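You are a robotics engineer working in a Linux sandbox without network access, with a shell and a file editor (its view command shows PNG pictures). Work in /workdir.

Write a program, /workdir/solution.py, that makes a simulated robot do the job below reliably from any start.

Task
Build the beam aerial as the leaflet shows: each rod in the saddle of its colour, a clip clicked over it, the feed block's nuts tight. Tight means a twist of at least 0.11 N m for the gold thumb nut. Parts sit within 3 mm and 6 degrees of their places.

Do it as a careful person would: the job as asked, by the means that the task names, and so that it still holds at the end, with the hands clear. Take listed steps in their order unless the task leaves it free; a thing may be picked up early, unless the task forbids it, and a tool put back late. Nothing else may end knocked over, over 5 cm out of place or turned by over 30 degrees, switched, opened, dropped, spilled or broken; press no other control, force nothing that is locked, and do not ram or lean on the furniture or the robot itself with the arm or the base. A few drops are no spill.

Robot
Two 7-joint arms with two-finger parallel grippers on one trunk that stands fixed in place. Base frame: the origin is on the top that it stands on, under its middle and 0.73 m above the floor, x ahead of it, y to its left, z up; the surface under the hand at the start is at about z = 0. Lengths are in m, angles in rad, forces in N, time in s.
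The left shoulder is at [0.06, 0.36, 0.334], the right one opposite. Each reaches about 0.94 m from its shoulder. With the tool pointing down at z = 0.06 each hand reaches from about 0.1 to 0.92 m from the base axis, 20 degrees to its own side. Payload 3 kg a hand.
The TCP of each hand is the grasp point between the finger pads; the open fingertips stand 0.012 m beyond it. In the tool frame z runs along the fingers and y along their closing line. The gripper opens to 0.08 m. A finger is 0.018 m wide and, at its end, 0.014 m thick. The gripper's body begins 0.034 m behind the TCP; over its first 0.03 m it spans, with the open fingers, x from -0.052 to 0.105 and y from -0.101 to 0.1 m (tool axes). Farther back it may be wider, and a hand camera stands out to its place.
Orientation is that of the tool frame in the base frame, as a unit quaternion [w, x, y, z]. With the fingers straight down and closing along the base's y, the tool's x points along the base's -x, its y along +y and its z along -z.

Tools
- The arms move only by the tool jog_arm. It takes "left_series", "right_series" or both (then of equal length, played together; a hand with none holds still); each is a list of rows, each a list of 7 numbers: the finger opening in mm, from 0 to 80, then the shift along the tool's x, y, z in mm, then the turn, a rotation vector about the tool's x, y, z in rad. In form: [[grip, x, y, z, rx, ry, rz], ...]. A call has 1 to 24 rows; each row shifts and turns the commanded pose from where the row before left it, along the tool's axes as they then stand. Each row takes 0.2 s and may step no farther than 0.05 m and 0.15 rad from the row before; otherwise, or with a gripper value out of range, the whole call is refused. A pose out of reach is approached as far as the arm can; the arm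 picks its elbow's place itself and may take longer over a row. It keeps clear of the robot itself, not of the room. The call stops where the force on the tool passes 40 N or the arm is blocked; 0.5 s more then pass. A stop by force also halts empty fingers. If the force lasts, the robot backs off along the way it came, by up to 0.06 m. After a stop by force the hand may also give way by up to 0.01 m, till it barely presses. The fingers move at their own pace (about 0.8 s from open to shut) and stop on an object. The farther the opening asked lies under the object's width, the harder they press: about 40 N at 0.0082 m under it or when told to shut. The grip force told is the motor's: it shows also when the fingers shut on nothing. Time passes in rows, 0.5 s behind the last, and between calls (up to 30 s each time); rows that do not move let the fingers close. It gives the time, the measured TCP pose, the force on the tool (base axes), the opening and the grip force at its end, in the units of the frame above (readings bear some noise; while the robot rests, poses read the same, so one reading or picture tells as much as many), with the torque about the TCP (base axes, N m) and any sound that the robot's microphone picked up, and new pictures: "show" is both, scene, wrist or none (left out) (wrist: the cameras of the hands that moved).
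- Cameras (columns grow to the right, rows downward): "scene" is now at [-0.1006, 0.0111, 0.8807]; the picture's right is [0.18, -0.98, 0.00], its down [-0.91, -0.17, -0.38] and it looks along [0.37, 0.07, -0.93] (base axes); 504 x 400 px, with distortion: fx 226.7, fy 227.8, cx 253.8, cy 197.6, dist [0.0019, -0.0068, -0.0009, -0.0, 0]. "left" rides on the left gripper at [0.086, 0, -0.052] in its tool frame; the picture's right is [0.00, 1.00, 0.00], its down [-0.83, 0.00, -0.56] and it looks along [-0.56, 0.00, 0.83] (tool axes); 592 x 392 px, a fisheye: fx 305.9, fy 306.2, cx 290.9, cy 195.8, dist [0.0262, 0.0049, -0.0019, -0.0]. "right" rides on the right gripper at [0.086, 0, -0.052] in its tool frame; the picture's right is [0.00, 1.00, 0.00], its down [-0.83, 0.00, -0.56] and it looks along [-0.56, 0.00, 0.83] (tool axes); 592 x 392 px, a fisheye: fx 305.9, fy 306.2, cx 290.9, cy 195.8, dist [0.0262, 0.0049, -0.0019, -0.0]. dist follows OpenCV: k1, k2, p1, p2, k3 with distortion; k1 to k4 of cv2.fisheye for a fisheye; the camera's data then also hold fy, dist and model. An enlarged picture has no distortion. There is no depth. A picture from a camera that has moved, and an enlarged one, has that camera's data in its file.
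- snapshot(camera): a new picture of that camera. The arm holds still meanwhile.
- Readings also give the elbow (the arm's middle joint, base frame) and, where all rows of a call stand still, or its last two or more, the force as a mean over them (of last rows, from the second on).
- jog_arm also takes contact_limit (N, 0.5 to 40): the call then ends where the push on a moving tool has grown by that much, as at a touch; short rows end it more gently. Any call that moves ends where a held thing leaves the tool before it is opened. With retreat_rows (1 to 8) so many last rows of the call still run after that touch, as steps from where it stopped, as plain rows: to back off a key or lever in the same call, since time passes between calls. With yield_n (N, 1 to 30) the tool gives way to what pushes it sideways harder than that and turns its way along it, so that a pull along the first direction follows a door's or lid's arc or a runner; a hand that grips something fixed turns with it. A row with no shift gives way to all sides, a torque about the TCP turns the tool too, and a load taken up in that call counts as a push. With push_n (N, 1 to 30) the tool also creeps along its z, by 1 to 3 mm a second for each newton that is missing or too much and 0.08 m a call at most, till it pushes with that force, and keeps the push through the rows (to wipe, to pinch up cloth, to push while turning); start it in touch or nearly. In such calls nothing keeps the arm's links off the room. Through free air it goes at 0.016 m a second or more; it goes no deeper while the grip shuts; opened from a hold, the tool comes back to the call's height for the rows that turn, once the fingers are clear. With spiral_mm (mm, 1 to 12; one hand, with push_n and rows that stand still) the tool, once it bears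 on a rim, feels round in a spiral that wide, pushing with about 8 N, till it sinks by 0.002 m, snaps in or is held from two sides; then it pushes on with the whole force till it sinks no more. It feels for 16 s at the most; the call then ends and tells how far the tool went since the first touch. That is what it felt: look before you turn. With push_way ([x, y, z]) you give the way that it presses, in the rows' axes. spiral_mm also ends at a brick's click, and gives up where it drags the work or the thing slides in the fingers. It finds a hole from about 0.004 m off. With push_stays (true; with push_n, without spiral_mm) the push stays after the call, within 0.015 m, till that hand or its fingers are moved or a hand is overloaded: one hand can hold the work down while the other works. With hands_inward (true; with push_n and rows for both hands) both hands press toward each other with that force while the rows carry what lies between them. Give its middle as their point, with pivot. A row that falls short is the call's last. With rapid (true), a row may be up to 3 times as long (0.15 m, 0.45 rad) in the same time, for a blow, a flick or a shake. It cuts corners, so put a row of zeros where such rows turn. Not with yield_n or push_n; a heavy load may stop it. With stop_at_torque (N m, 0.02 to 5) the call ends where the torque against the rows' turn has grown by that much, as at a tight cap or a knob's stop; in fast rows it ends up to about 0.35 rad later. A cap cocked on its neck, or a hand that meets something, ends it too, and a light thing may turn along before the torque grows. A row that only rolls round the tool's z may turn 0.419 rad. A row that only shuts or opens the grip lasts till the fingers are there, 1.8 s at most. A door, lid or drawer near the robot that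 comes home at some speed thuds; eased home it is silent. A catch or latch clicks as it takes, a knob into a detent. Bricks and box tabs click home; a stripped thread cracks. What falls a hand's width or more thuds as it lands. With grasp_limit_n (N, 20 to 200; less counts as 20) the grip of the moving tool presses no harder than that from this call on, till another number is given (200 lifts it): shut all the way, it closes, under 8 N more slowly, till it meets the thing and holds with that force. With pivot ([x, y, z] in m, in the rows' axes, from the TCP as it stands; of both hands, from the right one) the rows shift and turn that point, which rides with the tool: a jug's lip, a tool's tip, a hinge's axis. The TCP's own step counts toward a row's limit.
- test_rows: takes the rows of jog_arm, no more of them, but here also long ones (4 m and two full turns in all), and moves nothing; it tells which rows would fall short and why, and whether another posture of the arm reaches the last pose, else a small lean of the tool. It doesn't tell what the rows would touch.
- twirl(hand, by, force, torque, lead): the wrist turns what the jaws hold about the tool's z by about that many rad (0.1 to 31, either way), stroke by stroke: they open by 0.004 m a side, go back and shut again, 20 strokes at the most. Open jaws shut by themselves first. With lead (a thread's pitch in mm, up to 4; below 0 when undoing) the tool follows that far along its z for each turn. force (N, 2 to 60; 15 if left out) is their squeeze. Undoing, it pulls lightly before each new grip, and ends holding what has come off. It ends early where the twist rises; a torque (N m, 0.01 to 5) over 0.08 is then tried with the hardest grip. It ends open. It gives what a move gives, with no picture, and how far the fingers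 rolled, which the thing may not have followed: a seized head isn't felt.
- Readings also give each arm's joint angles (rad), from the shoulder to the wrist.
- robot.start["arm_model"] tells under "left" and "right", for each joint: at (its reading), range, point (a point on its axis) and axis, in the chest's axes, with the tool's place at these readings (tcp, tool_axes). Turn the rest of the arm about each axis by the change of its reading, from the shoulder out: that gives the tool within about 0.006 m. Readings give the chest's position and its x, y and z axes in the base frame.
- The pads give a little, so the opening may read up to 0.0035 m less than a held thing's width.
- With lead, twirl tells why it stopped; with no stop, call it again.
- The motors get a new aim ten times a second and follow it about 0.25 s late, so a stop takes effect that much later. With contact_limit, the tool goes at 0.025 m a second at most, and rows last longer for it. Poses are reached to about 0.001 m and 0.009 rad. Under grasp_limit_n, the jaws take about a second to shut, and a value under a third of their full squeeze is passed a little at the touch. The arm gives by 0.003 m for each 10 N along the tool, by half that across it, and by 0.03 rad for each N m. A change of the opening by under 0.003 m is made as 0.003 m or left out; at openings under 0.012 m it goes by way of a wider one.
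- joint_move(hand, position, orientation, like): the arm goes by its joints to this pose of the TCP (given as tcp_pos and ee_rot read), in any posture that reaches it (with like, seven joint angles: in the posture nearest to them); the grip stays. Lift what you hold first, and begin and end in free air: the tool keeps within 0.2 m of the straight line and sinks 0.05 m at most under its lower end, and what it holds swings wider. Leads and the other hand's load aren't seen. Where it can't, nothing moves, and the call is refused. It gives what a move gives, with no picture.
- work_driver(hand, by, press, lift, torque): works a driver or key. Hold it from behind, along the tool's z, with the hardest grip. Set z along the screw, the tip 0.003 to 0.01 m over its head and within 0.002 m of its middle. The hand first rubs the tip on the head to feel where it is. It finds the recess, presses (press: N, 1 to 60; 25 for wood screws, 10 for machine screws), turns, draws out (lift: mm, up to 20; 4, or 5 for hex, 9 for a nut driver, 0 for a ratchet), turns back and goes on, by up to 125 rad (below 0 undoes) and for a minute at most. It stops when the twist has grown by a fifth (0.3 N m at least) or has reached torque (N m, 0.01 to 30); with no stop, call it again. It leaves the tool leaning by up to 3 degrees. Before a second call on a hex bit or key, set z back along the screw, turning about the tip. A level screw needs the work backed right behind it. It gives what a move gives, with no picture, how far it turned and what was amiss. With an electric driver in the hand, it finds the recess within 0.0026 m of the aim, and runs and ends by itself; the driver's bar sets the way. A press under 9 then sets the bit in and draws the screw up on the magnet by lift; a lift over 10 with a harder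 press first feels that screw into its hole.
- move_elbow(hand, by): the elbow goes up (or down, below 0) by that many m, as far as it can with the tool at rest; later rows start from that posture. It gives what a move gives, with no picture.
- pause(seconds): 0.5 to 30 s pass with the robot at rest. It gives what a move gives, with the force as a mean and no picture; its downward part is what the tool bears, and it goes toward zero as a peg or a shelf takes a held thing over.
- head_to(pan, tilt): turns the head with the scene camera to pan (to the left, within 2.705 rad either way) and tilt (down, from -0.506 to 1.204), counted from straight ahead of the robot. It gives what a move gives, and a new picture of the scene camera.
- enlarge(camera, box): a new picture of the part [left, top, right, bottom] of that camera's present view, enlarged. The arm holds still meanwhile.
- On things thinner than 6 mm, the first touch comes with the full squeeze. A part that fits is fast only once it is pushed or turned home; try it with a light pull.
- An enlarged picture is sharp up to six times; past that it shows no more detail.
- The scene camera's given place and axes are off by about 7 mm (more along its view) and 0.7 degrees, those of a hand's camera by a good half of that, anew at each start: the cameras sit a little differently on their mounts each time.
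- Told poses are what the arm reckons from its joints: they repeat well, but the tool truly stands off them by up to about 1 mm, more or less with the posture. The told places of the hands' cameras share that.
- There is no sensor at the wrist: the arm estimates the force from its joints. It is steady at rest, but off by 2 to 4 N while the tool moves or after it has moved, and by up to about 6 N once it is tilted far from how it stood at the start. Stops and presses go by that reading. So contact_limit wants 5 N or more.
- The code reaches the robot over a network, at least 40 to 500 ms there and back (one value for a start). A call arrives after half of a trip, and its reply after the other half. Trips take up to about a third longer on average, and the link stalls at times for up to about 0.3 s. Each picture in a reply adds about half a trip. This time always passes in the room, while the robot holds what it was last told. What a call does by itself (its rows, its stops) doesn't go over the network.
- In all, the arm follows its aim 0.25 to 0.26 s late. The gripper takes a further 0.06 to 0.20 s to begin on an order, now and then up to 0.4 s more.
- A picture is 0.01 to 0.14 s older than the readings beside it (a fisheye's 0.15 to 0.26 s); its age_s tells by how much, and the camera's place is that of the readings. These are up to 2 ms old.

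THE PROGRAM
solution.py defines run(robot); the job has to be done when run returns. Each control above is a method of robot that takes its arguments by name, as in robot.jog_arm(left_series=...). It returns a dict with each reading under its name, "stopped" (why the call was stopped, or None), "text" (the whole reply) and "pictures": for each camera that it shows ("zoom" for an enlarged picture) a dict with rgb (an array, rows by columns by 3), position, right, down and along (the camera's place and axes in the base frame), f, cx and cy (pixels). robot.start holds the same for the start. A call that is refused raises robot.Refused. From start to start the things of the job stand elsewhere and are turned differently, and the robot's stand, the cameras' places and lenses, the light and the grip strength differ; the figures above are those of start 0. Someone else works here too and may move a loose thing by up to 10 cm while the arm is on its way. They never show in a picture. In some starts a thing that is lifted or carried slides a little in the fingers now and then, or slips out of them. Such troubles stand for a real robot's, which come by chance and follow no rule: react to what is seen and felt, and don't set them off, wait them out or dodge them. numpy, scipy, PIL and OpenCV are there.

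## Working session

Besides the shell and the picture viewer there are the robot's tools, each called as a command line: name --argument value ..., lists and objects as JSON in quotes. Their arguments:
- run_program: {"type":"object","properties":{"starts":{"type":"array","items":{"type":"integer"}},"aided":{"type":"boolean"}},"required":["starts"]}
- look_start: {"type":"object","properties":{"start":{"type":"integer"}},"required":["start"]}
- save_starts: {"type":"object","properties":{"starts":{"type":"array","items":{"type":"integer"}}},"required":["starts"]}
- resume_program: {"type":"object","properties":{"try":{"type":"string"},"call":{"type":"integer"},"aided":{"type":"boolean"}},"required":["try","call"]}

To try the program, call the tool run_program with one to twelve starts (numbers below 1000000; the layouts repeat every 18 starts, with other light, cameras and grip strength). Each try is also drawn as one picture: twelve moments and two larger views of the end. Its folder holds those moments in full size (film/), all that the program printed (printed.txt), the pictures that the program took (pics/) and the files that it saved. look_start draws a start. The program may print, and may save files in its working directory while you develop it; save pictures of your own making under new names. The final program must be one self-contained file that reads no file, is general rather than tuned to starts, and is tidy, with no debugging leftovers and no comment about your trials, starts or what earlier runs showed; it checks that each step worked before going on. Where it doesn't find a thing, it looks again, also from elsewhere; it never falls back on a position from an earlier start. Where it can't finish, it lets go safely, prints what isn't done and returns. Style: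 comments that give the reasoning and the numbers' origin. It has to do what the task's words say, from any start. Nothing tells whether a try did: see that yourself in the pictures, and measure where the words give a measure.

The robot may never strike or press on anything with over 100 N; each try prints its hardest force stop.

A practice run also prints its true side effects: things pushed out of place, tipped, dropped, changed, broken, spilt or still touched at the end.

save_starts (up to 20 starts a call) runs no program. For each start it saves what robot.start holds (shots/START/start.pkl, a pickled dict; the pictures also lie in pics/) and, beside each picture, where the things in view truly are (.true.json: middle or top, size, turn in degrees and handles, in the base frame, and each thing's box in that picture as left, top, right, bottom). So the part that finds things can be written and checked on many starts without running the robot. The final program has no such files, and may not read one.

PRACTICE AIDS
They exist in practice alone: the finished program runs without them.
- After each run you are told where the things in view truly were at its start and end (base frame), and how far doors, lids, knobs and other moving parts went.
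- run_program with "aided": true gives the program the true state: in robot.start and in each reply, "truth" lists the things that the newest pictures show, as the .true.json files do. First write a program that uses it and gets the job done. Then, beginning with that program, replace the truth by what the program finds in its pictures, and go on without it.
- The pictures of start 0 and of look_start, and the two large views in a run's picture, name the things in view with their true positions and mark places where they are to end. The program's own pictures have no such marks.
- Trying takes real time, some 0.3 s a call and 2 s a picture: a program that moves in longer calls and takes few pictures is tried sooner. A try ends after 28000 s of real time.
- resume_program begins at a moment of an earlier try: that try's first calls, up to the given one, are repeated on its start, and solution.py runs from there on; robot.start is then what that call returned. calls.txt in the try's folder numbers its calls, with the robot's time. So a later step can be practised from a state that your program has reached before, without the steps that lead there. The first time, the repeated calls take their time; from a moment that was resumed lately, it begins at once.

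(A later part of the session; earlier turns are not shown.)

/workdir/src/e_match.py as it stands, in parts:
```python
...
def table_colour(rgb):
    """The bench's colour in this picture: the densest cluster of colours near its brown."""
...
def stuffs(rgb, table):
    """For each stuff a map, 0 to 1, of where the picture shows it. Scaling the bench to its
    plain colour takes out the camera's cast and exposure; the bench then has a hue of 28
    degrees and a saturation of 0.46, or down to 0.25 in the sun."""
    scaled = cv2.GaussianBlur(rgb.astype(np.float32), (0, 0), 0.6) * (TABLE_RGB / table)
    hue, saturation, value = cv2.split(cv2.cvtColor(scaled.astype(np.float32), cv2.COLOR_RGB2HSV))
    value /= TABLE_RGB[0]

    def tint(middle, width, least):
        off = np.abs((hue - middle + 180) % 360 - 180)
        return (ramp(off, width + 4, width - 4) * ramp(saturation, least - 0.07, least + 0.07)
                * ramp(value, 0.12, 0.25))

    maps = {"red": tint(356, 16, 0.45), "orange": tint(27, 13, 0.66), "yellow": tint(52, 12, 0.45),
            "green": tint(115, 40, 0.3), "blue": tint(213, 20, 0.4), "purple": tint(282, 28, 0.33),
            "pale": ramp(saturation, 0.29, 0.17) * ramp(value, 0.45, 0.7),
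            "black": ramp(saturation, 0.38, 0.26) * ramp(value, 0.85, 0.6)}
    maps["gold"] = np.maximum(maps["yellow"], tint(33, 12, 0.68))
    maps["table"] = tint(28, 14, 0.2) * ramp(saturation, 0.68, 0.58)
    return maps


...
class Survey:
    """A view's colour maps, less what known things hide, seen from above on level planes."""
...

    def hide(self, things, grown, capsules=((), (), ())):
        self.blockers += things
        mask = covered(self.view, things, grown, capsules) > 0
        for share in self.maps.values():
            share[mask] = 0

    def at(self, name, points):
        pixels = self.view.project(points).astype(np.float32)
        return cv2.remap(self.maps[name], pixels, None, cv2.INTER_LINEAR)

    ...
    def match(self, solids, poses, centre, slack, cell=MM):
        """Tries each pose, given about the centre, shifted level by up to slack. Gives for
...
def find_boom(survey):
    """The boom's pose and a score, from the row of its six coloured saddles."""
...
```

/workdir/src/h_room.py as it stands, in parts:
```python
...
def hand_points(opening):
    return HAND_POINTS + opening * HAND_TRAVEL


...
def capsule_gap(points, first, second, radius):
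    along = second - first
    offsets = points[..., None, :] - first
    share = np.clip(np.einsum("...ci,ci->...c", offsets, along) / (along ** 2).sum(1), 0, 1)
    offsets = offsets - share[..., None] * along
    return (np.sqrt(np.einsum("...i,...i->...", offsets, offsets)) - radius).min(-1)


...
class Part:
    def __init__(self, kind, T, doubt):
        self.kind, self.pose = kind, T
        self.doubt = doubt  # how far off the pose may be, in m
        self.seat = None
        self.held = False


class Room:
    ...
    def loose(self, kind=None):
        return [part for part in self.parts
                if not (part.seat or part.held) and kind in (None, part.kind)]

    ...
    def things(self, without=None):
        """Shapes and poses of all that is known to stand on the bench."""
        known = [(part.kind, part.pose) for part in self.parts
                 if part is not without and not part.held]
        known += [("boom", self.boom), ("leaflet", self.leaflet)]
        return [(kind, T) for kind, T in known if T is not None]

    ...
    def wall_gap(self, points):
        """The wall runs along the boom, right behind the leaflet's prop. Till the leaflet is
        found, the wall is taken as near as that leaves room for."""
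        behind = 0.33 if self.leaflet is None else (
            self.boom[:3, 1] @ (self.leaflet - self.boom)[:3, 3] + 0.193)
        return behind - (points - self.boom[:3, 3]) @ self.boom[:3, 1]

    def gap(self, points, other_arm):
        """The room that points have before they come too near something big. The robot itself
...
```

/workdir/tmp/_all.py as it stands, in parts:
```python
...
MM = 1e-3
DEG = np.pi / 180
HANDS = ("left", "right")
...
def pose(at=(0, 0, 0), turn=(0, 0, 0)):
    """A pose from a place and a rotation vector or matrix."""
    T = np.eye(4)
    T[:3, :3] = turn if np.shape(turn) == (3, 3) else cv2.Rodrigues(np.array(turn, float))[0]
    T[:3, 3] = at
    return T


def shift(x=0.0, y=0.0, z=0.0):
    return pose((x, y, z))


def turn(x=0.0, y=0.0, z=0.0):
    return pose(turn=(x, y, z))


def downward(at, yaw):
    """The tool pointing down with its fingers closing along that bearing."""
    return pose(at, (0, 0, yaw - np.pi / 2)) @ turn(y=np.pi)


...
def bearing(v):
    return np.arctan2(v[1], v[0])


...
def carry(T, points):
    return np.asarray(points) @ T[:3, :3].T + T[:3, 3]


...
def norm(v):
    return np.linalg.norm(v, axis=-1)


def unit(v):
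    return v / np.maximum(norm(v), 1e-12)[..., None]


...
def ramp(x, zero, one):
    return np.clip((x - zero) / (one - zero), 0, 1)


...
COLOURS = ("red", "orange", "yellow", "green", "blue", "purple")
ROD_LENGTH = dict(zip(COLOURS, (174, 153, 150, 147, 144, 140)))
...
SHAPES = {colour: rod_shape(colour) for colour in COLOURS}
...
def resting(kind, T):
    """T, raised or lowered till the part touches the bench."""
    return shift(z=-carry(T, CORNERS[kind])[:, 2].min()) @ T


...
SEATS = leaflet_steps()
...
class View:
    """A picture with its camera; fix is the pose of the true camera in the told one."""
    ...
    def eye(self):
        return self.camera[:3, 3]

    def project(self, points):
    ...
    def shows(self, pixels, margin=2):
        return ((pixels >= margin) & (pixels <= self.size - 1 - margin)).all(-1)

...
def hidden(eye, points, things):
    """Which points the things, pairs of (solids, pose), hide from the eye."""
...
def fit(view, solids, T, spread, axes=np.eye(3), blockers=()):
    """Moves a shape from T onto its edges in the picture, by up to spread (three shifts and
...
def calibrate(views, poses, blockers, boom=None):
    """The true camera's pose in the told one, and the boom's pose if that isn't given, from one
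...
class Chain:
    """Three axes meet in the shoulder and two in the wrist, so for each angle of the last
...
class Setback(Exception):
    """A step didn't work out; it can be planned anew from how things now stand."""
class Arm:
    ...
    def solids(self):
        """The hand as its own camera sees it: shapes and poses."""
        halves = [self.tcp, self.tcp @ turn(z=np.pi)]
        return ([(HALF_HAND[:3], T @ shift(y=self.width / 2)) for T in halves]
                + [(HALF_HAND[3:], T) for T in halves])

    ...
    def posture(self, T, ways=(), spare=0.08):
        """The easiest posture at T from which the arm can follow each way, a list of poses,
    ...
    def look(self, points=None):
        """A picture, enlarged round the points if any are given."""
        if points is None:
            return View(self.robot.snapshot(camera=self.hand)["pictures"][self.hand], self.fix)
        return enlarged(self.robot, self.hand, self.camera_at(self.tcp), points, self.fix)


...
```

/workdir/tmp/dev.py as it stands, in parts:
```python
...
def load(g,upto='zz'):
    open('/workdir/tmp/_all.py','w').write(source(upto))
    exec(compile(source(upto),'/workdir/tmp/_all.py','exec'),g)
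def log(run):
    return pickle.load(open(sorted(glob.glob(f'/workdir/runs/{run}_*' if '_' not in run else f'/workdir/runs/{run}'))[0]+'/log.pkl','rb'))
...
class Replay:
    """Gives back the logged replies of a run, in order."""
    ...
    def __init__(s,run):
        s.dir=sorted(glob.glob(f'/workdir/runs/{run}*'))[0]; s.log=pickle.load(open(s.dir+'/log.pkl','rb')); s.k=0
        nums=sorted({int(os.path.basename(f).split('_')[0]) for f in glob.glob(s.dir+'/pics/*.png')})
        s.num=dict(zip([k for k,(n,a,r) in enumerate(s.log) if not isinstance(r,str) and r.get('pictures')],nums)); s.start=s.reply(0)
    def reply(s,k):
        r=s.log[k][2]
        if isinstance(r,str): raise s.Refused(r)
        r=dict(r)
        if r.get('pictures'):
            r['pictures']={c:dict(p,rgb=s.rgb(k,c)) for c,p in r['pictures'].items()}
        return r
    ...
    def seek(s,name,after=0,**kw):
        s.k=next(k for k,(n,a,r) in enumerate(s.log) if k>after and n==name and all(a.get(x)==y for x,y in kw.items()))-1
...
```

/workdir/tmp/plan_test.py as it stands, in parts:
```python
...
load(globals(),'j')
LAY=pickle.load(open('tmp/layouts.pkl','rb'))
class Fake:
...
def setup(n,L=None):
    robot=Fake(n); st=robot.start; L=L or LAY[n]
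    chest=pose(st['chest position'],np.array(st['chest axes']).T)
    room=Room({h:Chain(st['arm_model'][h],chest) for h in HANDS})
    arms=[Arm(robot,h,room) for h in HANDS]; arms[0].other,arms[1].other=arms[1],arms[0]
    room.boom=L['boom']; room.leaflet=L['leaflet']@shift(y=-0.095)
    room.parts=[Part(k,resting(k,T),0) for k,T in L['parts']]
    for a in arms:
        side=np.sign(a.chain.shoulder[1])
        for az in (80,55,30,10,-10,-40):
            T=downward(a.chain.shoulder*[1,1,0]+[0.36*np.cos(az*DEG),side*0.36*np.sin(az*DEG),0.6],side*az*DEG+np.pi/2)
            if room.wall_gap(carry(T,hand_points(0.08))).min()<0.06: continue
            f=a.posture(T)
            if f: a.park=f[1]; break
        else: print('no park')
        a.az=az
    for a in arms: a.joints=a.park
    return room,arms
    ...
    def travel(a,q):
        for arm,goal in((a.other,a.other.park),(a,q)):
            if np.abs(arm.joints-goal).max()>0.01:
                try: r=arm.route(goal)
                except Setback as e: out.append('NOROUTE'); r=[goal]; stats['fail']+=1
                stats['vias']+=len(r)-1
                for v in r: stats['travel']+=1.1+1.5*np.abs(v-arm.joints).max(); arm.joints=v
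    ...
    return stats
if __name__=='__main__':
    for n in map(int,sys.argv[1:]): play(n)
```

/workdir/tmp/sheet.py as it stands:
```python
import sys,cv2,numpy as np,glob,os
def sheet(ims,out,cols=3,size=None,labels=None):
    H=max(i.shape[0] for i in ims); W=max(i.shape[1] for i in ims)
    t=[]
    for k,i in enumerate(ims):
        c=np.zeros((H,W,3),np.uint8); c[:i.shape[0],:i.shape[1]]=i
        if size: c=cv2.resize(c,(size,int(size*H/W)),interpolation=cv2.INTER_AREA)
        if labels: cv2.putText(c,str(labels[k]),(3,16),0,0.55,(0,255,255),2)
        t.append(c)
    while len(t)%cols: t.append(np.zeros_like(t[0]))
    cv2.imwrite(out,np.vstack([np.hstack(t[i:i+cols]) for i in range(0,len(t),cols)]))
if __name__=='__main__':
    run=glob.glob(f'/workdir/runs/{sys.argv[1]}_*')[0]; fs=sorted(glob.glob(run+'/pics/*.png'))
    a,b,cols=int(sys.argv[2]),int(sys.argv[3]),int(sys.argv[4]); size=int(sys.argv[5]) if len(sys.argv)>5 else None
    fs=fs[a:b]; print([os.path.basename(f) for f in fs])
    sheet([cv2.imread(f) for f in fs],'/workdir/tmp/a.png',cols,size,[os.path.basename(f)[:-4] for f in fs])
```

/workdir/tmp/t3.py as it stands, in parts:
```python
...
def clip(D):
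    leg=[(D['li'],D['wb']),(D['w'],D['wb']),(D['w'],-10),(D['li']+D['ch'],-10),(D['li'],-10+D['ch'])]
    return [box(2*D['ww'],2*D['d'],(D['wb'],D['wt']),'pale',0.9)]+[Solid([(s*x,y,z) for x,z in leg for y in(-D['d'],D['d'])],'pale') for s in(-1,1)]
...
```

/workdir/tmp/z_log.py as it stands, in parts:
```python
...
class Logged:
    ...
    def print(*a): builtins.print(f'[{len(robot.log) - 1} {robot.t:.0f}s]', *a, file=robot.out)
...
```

View /workdir/tmp/a.png

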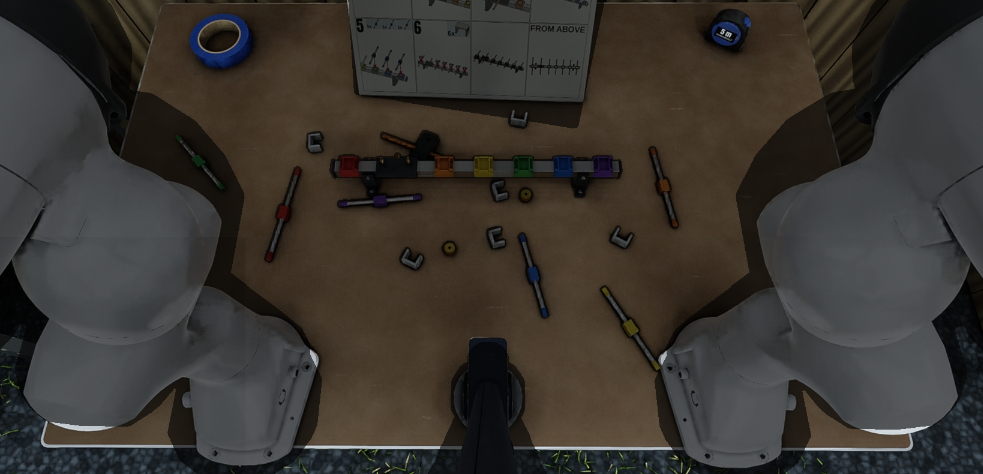

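```bash
cd /workdir; export OMP_NUM_THREADS=1 OPENBLAS_NUM_THREADS=1; cat > src/k_sight.py <<'EOF'


# ----------------------------------------------------------------------------------------
# Looking: the boom and the leaflet first, then the cameras' errors, then the parts.
# ----------------------------------------------------------------------------------------

SADDLES = [solid for solid in SHAPES["boom"] if solid.stuff in COLOURS and solid.reach > 0.02]
MOSAIC_ZOOM = 4  # gives about a pixel to the mm on the bench
# Big and gaudy parts are looked for first, so that a rod's tip isn't taken for a nut, nor its
# shaft for a clip. Each has the stuff and the size of the blob that gives it away.
MARKS = {"block": ("black", 0.03), **{colour: (colour, 0.016) for colour in COLOURS},
         "nut": ("gold", 0.016), "clip": ("pale", 0.024)}
# The score by colour times the share of edges found is 0.5 to 0.8 for a part in plain view,
# and under 0.3 for a stray blob.
SURE = 0.33


def lying(kind):
    """The ways a part can lie on the bench, the likeliest first, each at all its yaws."""
    if kind == "clip":  # on its side, its legs, its back or one leg
        ways = [((90, 0), 360, 15), ((0, 0), 180, 15), ((180, 0), 180, 15), ((0, 90), 360, 15)]
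    elif kind == "nut":
        ways = [((0, 0), 1, 1), ((180, 0), 1, 1), ((90, 0), 360, 20)]
    else:
        ways = [((0, 0), 180, 4)]
    return [[resting(kind, turn(z=yaw * DEG) @ turn(x * DEG, y * DEG)) for yaw in range(0, span, step)]
            for (x, y), span, step in ways]


LYING = {kind: lying(kind) for kind in MARKS}


def level_spread(length, angle):
    return [length, length, 0, 0, 0, angle]


def identify(survey, kind, centre, slack, favoured=None):
    """How well a part of that kind fits the picture near the centre, and its pose. Of two ways
    of lying that look alike, the favoured pose's wins, or else the likeliest."""
    matches = [survey.match(SHAPES[kind], poses, centre * [1, 1, 0], slack)[0] for poses in LYING[kind]]
    up = (matches[0][1] if favoured is None else favoured)[2, :3]
    best = 0.0, None
    for score, T in matches:
        if score < max(SURE, 0.7 * max(score for score, _ in matches)):
            continue
        angle = {"clip": 14, "nut": 14 * (abs(T[2, 2]) < 0.5)}.get(kind, 4) * DEG
        for size in (1, 0.4):
            T, share = fit(survey.view, SHAPES[kind], T, level_spread(3.5 * MM * size, angle * size),
                           blockers=survey.blockers)
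        alike = np.abs(T[2, :2] ** 2 - up[:2] ** 2).max() < 0.5 or kind == "nut"
        worth = score * share * (1.0 if alike and abs(T[2, 2] - up[2]) < 0.5 else 0.92)
        best = max(best, (worth, T), key=lambda found: found[0])
    return best


def place_boom(view, table, guess, blockers):
    """The boom's pose in the view of a camera that may be 30 mm off, and the share found."""
    turns = [turn(z=bearing(guess[:3, 0]) + a * DEG) for a in (-2, -1, 0, 1, 2)]
    T = Survey(view, table).match(SADDLES, turns, guess[:3, 3] * [1, 1, 0], 0.032, 2 * MM)[0][1]
    for length, angle in ((10 * MM, 1.5 * DEG), (2 * MM, 0.7 * DEG)):
        T, share = fit(view, SHAPES["boom"], T, [length] * 3 + [angle] * 3, blockers=blockers)
    return T, share


class Bench:
    """A map of the bench in cells of 10 mm: where it was seen bare, and where something else."""

    def __init__(self, room):
        self.room = room
        steps = np.arange(-100, 100) * 0.01
        self.cells = carry(room.boom, np.stack(np.meshgrid(steps, steps, [0]), -1)[:, :, 0])
        self.bare, self.taken, self.top = (np.zeros(self.cells.shape[:2], bool) for _ in range(3))

    def clear_view(self, survey):
        """The cells that the survey shows sharply enough to find a part on them."""
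        sight = self.cells - survey.view.eye
        return ((survey.at("seen", self.cells) > 0.99) & (survey.view.f[0] / norm(sight) > 650)
                & (unit(sight)[..., 2] < -0.45))

    def note(self, survey):
        """Takes in a survey from which all known things are hidden."""
        seen = self.clear_view(survey)
        # The bench's pale rim, widened to a cell, parts it from brown things beyond.
        size = int(0.006 * survey.view.f[0] / survey.view.eye[2]) * 2 + 1
        bare = np.maximum(survey.maps["table"], 1 - survey.maps["seen"])
        survey.maps["bare"] = cv2.erode(cv2.blur(bare, (2, 2)), np.ones((size, size), np.uint8))
        self.bare |= seen & (survey.at("bare", self.cells) > 0.5) & (self.room.wall_gap(self.cells) > 0)
        self.taken |= seen & (survey.at("table", self.cells) + survey.at("glare", self.cells) < 0.3)
        _, labels = cv2.connectedComponents(self.bare.astype(np.uint8), connectivity=4)
        middle = labels[70:130, 70:130]
        rows, columns = np.nonzero(labels == np.bincount(middle[middle > 0]).argmax())
        self.top[rows.min():rows.max() + 1, columns.min():columns.max() + 1] = True

    def distance_to(self, cells):
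        return 0.01 * cv2.distanceTransform((~cells).astype(np.uint8), cv2.DIST_L2, 3)

    def clutter(self):
        """The cells of strange things on the bench that are bigger than a part."""
        strange = self.taken & ~self.bare & (self.distance_to(~self.top) > 0.015)
        _, labels, stats, _ = cv2.connectedComponentsWithStats(strange.astype(np.uint8))
        return strange & (stats[labels, cv2.CC_STAT_AREA] > 30)

    def free(self):
        """For each cell, how far the bench is known to be free round it. Holes of up to 50 mm
        are where known parts lay. The hand wants 100 mm more from strange things and edges."""
        known = (self.distance_to(self.distance_to(self.bare) > 0.026) > 0.026) & self.top
        return np.minimum(self.distance_to(~known), self.distance_to(self.clutter() | ~self.top) - 0.06)


class Sight:
    def __init__(self, robot, room, arms):
        self.robot, self.room, self.arms = robot, room, arms
        self.scene, self.fix = robot.start["pictures"]["scene"], None
        self.table = table_colour(self.scene["rgb"])
        self.bench = None
        self.phantoms = []  # kinds and places of finds that a close look didn't bear out

    def turn_head(self, pan, tilt):
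        self.scene = self.robot.head_to(pan=pan, tilt=tilt)["pictures"]["scene"]
        self.table = table_colour(self.scene["rgb"])

    def survey(self, view, arm=None, without=None):
        """The survey of the head's view or the arm's, less the robot and all known things."""
        survey = Survey(view, arm.table if arm else self.table)
        links = [[column[:5 if each is arm else 7] for column in each.chain.links(each.joints)]
                 for each in self.arms]
        survey.hide([], 0, [np.concatenate(column) for column in zip(self.room.trunk, *links)])
        survey.hide([(SHAPES[kind], T) for kind, T in self.room.things(without)], 2.5 * MM)
        survey.hide(arm.solids() if arm else [], 1 * MM)
        return survey

    def find_fixtures(self):
        """Finds the boom and the leaflet in the head's picture, turning the head if need be. That
        is good to 20 mm before the camera is calibrated, which is enough to move the arms."""
        room = self.room
        for head in (None, (0, 1.2), (0.5, 1.0), (-0.5, 1.0)):
            if head:
                self.turn_head(*head)
            survey = Survey(View(self.scene, self.fix), self.table)
            score, boom = find_boom(survey)
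            if score < 0.3:  # A stray blob of one colour gives a sixth.
                continue
            room.boom = boom if self.fix is None else room.boom
            turns = [turn(z=bearing(boom[:3, 0]) + a * DEG) for a in range(-12, 13, 3)]
            T = boom @ shift(y=0.2)  # It stands somewhere behind the boom and faces it.
            for slack in (0.24, 0.03):
                score, T = survey.match(SHAPES["leaflet"], turns, T[:3, 3], slack, 6 * MM)[0]
            if score > 0.35:
                room.leaflet = fit(survey.view, SHAPES["leaflet"], T, level_spread(0.015, 3 * DEG))[0]
                return
        raise Setback("the boom and the leaflet aren't to be seen")

    def calibrate_hand(self, arm):
        """Looks at the boom from four sides, two heights and both ends; that tells the camera's
        error on its mount from the boom's pose."""
        room, stands = self.room, []
        parked = arm.other.chain.links(arm.other.park)
        for side in range(4):
            choices = []
            for x in (-0.14, -0.05, 0.04, 0.12):
                T = downward(carry(room.boom, (x, 0, 0.13 + 0.07 * (side % 2))),
                             bearing(room.boom[:3, 0]) + side * np.pi / 2)
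                found = room.gap(carry(T, hand_points(0.08)), parked).min() > 0.02 and arm.posture(T, spare=0.2)
                if found:
                    choices.append((found[0] + (2 if side < 2 else -2) * x, found[1]))
            stands += sorted(choices, key=lambda pair: pair[0])[:1]
        seen = []
        for _, joints in sorted(stands, key=lambda pair: -pair[1][6]):
            try:
                arm.travel(joints)
            except Setback:
                continue
            along = (arm.tcp - room.boom)[:3, 3] @ room.boom[:3, 0]
            view = arm.look(carry(room.boom, [(along + x, 0, 0.05) for x in (-0.11, 0.11)]))
            arm.table = table_colour(view.rgb)
            T, share = place_boom(view, arm.table, room.boom, arm.solids())
            if share > 0.4:
                seen.append((view, T, arm.solids()))
        if len(seen) < 2:
            raise Setback(f"the {arm.hand} hand's camera doesn't see the boom")
        arm.fix, arm.boom = calibrate(*zip(*seen))

    def mosaic(self):
        """The head's view of the bench within the arms' reach, put together from enlarged tiles."""
        view = View(self.scene, self.fix)
        ground = np.array([(x, y, z) for x in np.arange(-0.06, 0.9, 0.02)
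                           for y in np.arange(-0.74, 0.75, 0.02) for z in (0, 0.04)])
        ground = ground[(self.room.wall_gap(ground) > 0) & (norm(ground) < 0.9)]
        pixels = view.project(ground).clip(0, view.size - 1)
        low, high = pixels.min(0), pixels.max(0)
        focal = MOSAIC_ZOOM * view.f[0]
        centre, size = MOSAIC_ZOOM * (view.centre - low), (MOSAIC_ZOOM * (high - low)).astype(int)
        lens = {name: self.scene[name] for name in ("position", "right", "down", "along")}
        lens.update(f=focal, cx=centre[0], cy=centre[1], rgb=np.zeros((size[1], size[0], 3), np.uint8))
        flat = (np.stack(np.meshgrid(*map(np.arange, size)), -1) - centre) / focal
        points = carry(view.told, np.dstack([flat, np.ones(size[::-1])]))
        counts = np.ceil(size / view.size[0]).astype(int)
        for index in itertools.product(*map(range, counts)):
            first, last = size * index // counts, size * np.add(index, 1) // counts
            # Tiles overlap a little, since the enlarged picture is free of the lens's distortion.
            frame = np.r_[low + first / MOSAIC_ZOOM - 4, low + last / MOSAIC_ZOOM + 4]
            frame = frame.clip(0, np.tile(view.size, 2)).astype(int).tolist()
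            tile = View(self.robot.enlarge(camera="scene", box=frame)["pictures"]["zoom"])
            part = np.s_[first[1]:last[1], first[0]:last[0]]
            lens["rgb"][part] = cv2.remap(tile.rgb, tile.project(points[part]).astype(np.float32), None,
                                          cv2.INTER_CUBIC, borderMode=cv2.BORDER_REPLICATE)
        return View(lens, self.fix)

    def overview(self):
        """Parks the arms and looks for the missing parts from the head. The first time, the
        boom, whose pose the hands have measured, calibrates the head's camera."""
        self.arms[0].travel(self.arms[0].park)
        self.turn_head(0, 1.2)
        view = self.mosaic()
        if self.bench is None:
            T, share = place_boom(view, self.table, self.room.boom, [])
            self.fix = calibrate([view], [T], [[]], self.room.boom)[0] if share > 0.4 else np.eye(4)
            view = View(view.picture, self.fix)
            self.bench = Bench(self.room)
        self.find_fixtures()
        return self.gather(self.survey(view))

    def missing(self, kind):
        return sum(seat.kind == kind for seat in SEATS) - sum(part.kind == kind for part in self.room.parts)

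    def gather(self, survey):
        """Notes the missing parts that the survey shows. Gives the cells that it shows clearly."""
        for kind, (stuff, size) in MARKS.items():
            if not self.missing(kind):
                continue
            blobs = [blob for blob in survey.blobs(stuff, 0.01, size)
                     if self.room.wall_gap(blob) > 0 and capsule_gap(blob, *self.room.trunk) > -0.01]
            if kind in COLOURS:  # A blob may be a rod's tip, with the hub hidden.
                blobs += [(a + b) / 2 for a, b in itertools.combinations(blobs[:6], 2)
                          if abs(norm(a - b) - (ROD_LENGTH[kind] - 14) * MM) < 0.01]
            finds = [identify(survey, kind, blob, 0.4 * size) for blob in blobs[:30]]
            for worth, T in sorted(finds, key=lambda found: -found[0]):
                if worth < SURE or not self.missing(kind):
                    break
                doubts = sum(other == kind and norm(at - T[:3, 3]) < 0.012 for other, at in self.phantoms)
                twin = any(norm((part.pose - T)[:3, 3]) < 0.016 for part in self.room.loose(kind))
                if worth > SURE + 0.15 * doubts and not twin:
                    self.room.parts.append(Part(kind, T))
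                    survey.hide([(SHAPES[kind], T)], 2.5 * MM)
        self.bench.note(survey)
        return self.bench.clear_view(survey)
EOF
python3 - <<'EOF'
p='src/e_match.py'; s=open(p).read()
s=s.replace('''    return maps
''','''    maps["glare"] = ramp(saturation, 0.35, 0.25) * ramp(value, 1.3, 1.6)
    return maps
''')
s=s.replace('''    def hide(self, things, grown, capsules=((), (), ())):
''','''    def hide(self, things, grown, capsules=((), (), ())):
''')
open(p,'w').write(s)
p='src/h_room.py'; s=open(p).read()
s=s.replace('''    def __init__(self, kind, T, doubt):
        self.kind, self.pose = kind, T
        self.doubt = doubt  # how far off the pose may be, in m
''','''    def __init__(self, kind, T):
        self.kind, self.pose = kind, T
''')
open(p,'w').write(s)
p='tmp/plan_test.py'; s=open(p).read(); s=s.replace("resting(k,T),0)","resting(k,T))"); open(p,'w').write(s)
EOF
cat > tmp/t14.py <<'EOF'
import sys; sys.path.insert(0,'/workdir/tmp')
from dev import *
load(globals(),'k')
LAY=pickle.load(open('tmp/layouts.pkl','rb'))
def stage1(n):
    robot=Replay(f'016_start{n}'); st=robot.start; L=LAY[n%18]
    chest=pose(st['chest position'],np.array(st['chest axes']).T)
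    room=Room({h:Chain(st['arm_model'][h],chest) for h in HANDS})
    arms=[Arm(robot,h,room) for h in HANDS]; arms[0].other,arms[1].other=arms[1],arms[0]
    sight=Sight(robot,room,arms); robot.seek('head_to'); k=robot.k+1
    sight.turn_head(0,1.2)
    for a in arms: a.note(robot.log[k][2]); a.park=a.joints
    sight.find_fixtures(); room.boom=L['boom']
    # old mosaic geometry: paste by best tile
    tiles=[View(robot.reply(j)['pictures']['zoom']) for j in range(k+1,k+10) if j<len(robot.log) and robot.log[j][0]=='enlarge' and robot.log[j][1]['camera']=='scene']
    view=View(sight.scene); boxes=np.array([robot.log[j][1]['box'] for j in range(k+1,k+1+len(tiles))]); low=boxes[:,:2].min(0)+4; high=boxes[:,2:].max(0)-4
    focal=4*view.f[0]; centre,size=4*(view.centre-low),(4*(high-low)).astype(int)
    lens={nm:sight.scene[nm] for nm in("position","right","down","along")}; lens.update(f=focal,cx=centre[0],cy=centre[1],rgb=np.zeros((size[1],size[0],3),np.uint8))
    flat=(np.stack(np.meshgrid(*map(np.arange,size)),-1)-centre)/focal; pts=carry(view.told,np.dstack([flat,np.ones(size[::-1])]))
    for t in tiles:
        uv=t.project(pts).astype(np.float32); ok=t.shows(uv,1); lens['rgb'][ok]=cv2.remap(t.rgb,uv,None,cv2.INTER_CUBIC)[ok]
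    sight.mosaic=lambda:View(lens); sight.turn_head=lambda *a:None
    t=time.time(); seen=sight.overview()
    rep=[]
    for p in room.parts:
        d,P=min([(norm((p.pose-P)[:2,3]),P) for k,P in L['parts'] if k==p.kind]+[(9,np.eye(4))],key=lambda x:x[0])
        if d>0.004 or abs(p.pose[2,2]-P[2,2])>.5 or abs(p.pose[:3,2]@P[:3,2])<0.98: rep.append(f'{p.kind}:{d/MM:.0f}/{p.pose[2,2]:.0f}'+(str(p.pose[:2,3].round(2)) if d>0.01 else ''))
    print(n,f'{time.time()-t:.1f}s leaf',((room.leaflet-L['leaflet']@shift(y=-0.095))[:2,3]/MM).round(),'off:',rep,'missing',[k for k in MARKS for _ in range(sight.missing(k))])
    return robot,room,arms,sight,seen
if __name__=='__main__':
    ims=[]
    for n in map(int,sys.argv[1:]):
        robot,room,arms,sight,seen=stage1(n); b=sight.bench
        im=np.zeros(b.bare.shape+(3,),np.uint8); im[b.top]=(60,60,60); im[b.bare]=(60,100,140); im[b.taken&~b.bare]=(200,100,0); im[b.free()>0.045]=(0,200,0); im[b.clutter()]=(0,0,255)
        ims.append(cv2.resize(im[::-1][50:175],None,fx=1.9,fy=1.9,interpolation=cv2.INTER_NEAREST))
    ims+=[ims[0]*0]*(-len(ims)%4)
    cv2.imwrite('tmp/a.png',np.vstack([np.hstack(ims[i:i+4]) for i in range(0,len(ims),4)]))
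EOF
python3 tmp/t14.py 216 219 222 223 224 226 227 228 229 232
```

```text
216 17.7s leaf [2. 1.] off: [] missing ['green']
219 15.9s leaf [6. 6.] off: ['green:5/1'] missing ['block', 'orange', 'yellow']
222 12.1s leaf [ 2. -0.] off: [] missing ['block']
223 13.6s leaf [0. 3.] off: [] missing ['orange']
224 20.0s leaf [ 7. -0.] off: ['block:4/1', 'red:8/1', 'green:5/1', 'blue:4/1', 'nut:5/1', 'clip:5/0', 'clip:5/0'] missing ['orange']
226 15.8s leaf [2. 2.] off: ['yellow:4/1', 'green:4/1', 'clip:4/0'] missing ['blue']
227 19.4s leaf [6. 2.] off: ['clip:481/0[0.06 0.27]'] missing ['yellow', 'nut']
228 16.2s leaf [3. 3.] off: ['nut:416/1[0.15 0.  ]'] missing ['orange']
229 15.2s leaf [ 2. -1.] off: ['clip:266/0[0.06 0.27]'] missing []
232 13.2s leaf [-0.  2.] off: ['red:4/1', 'green:4/1', 'purple:5/1'] missing ['block']
```

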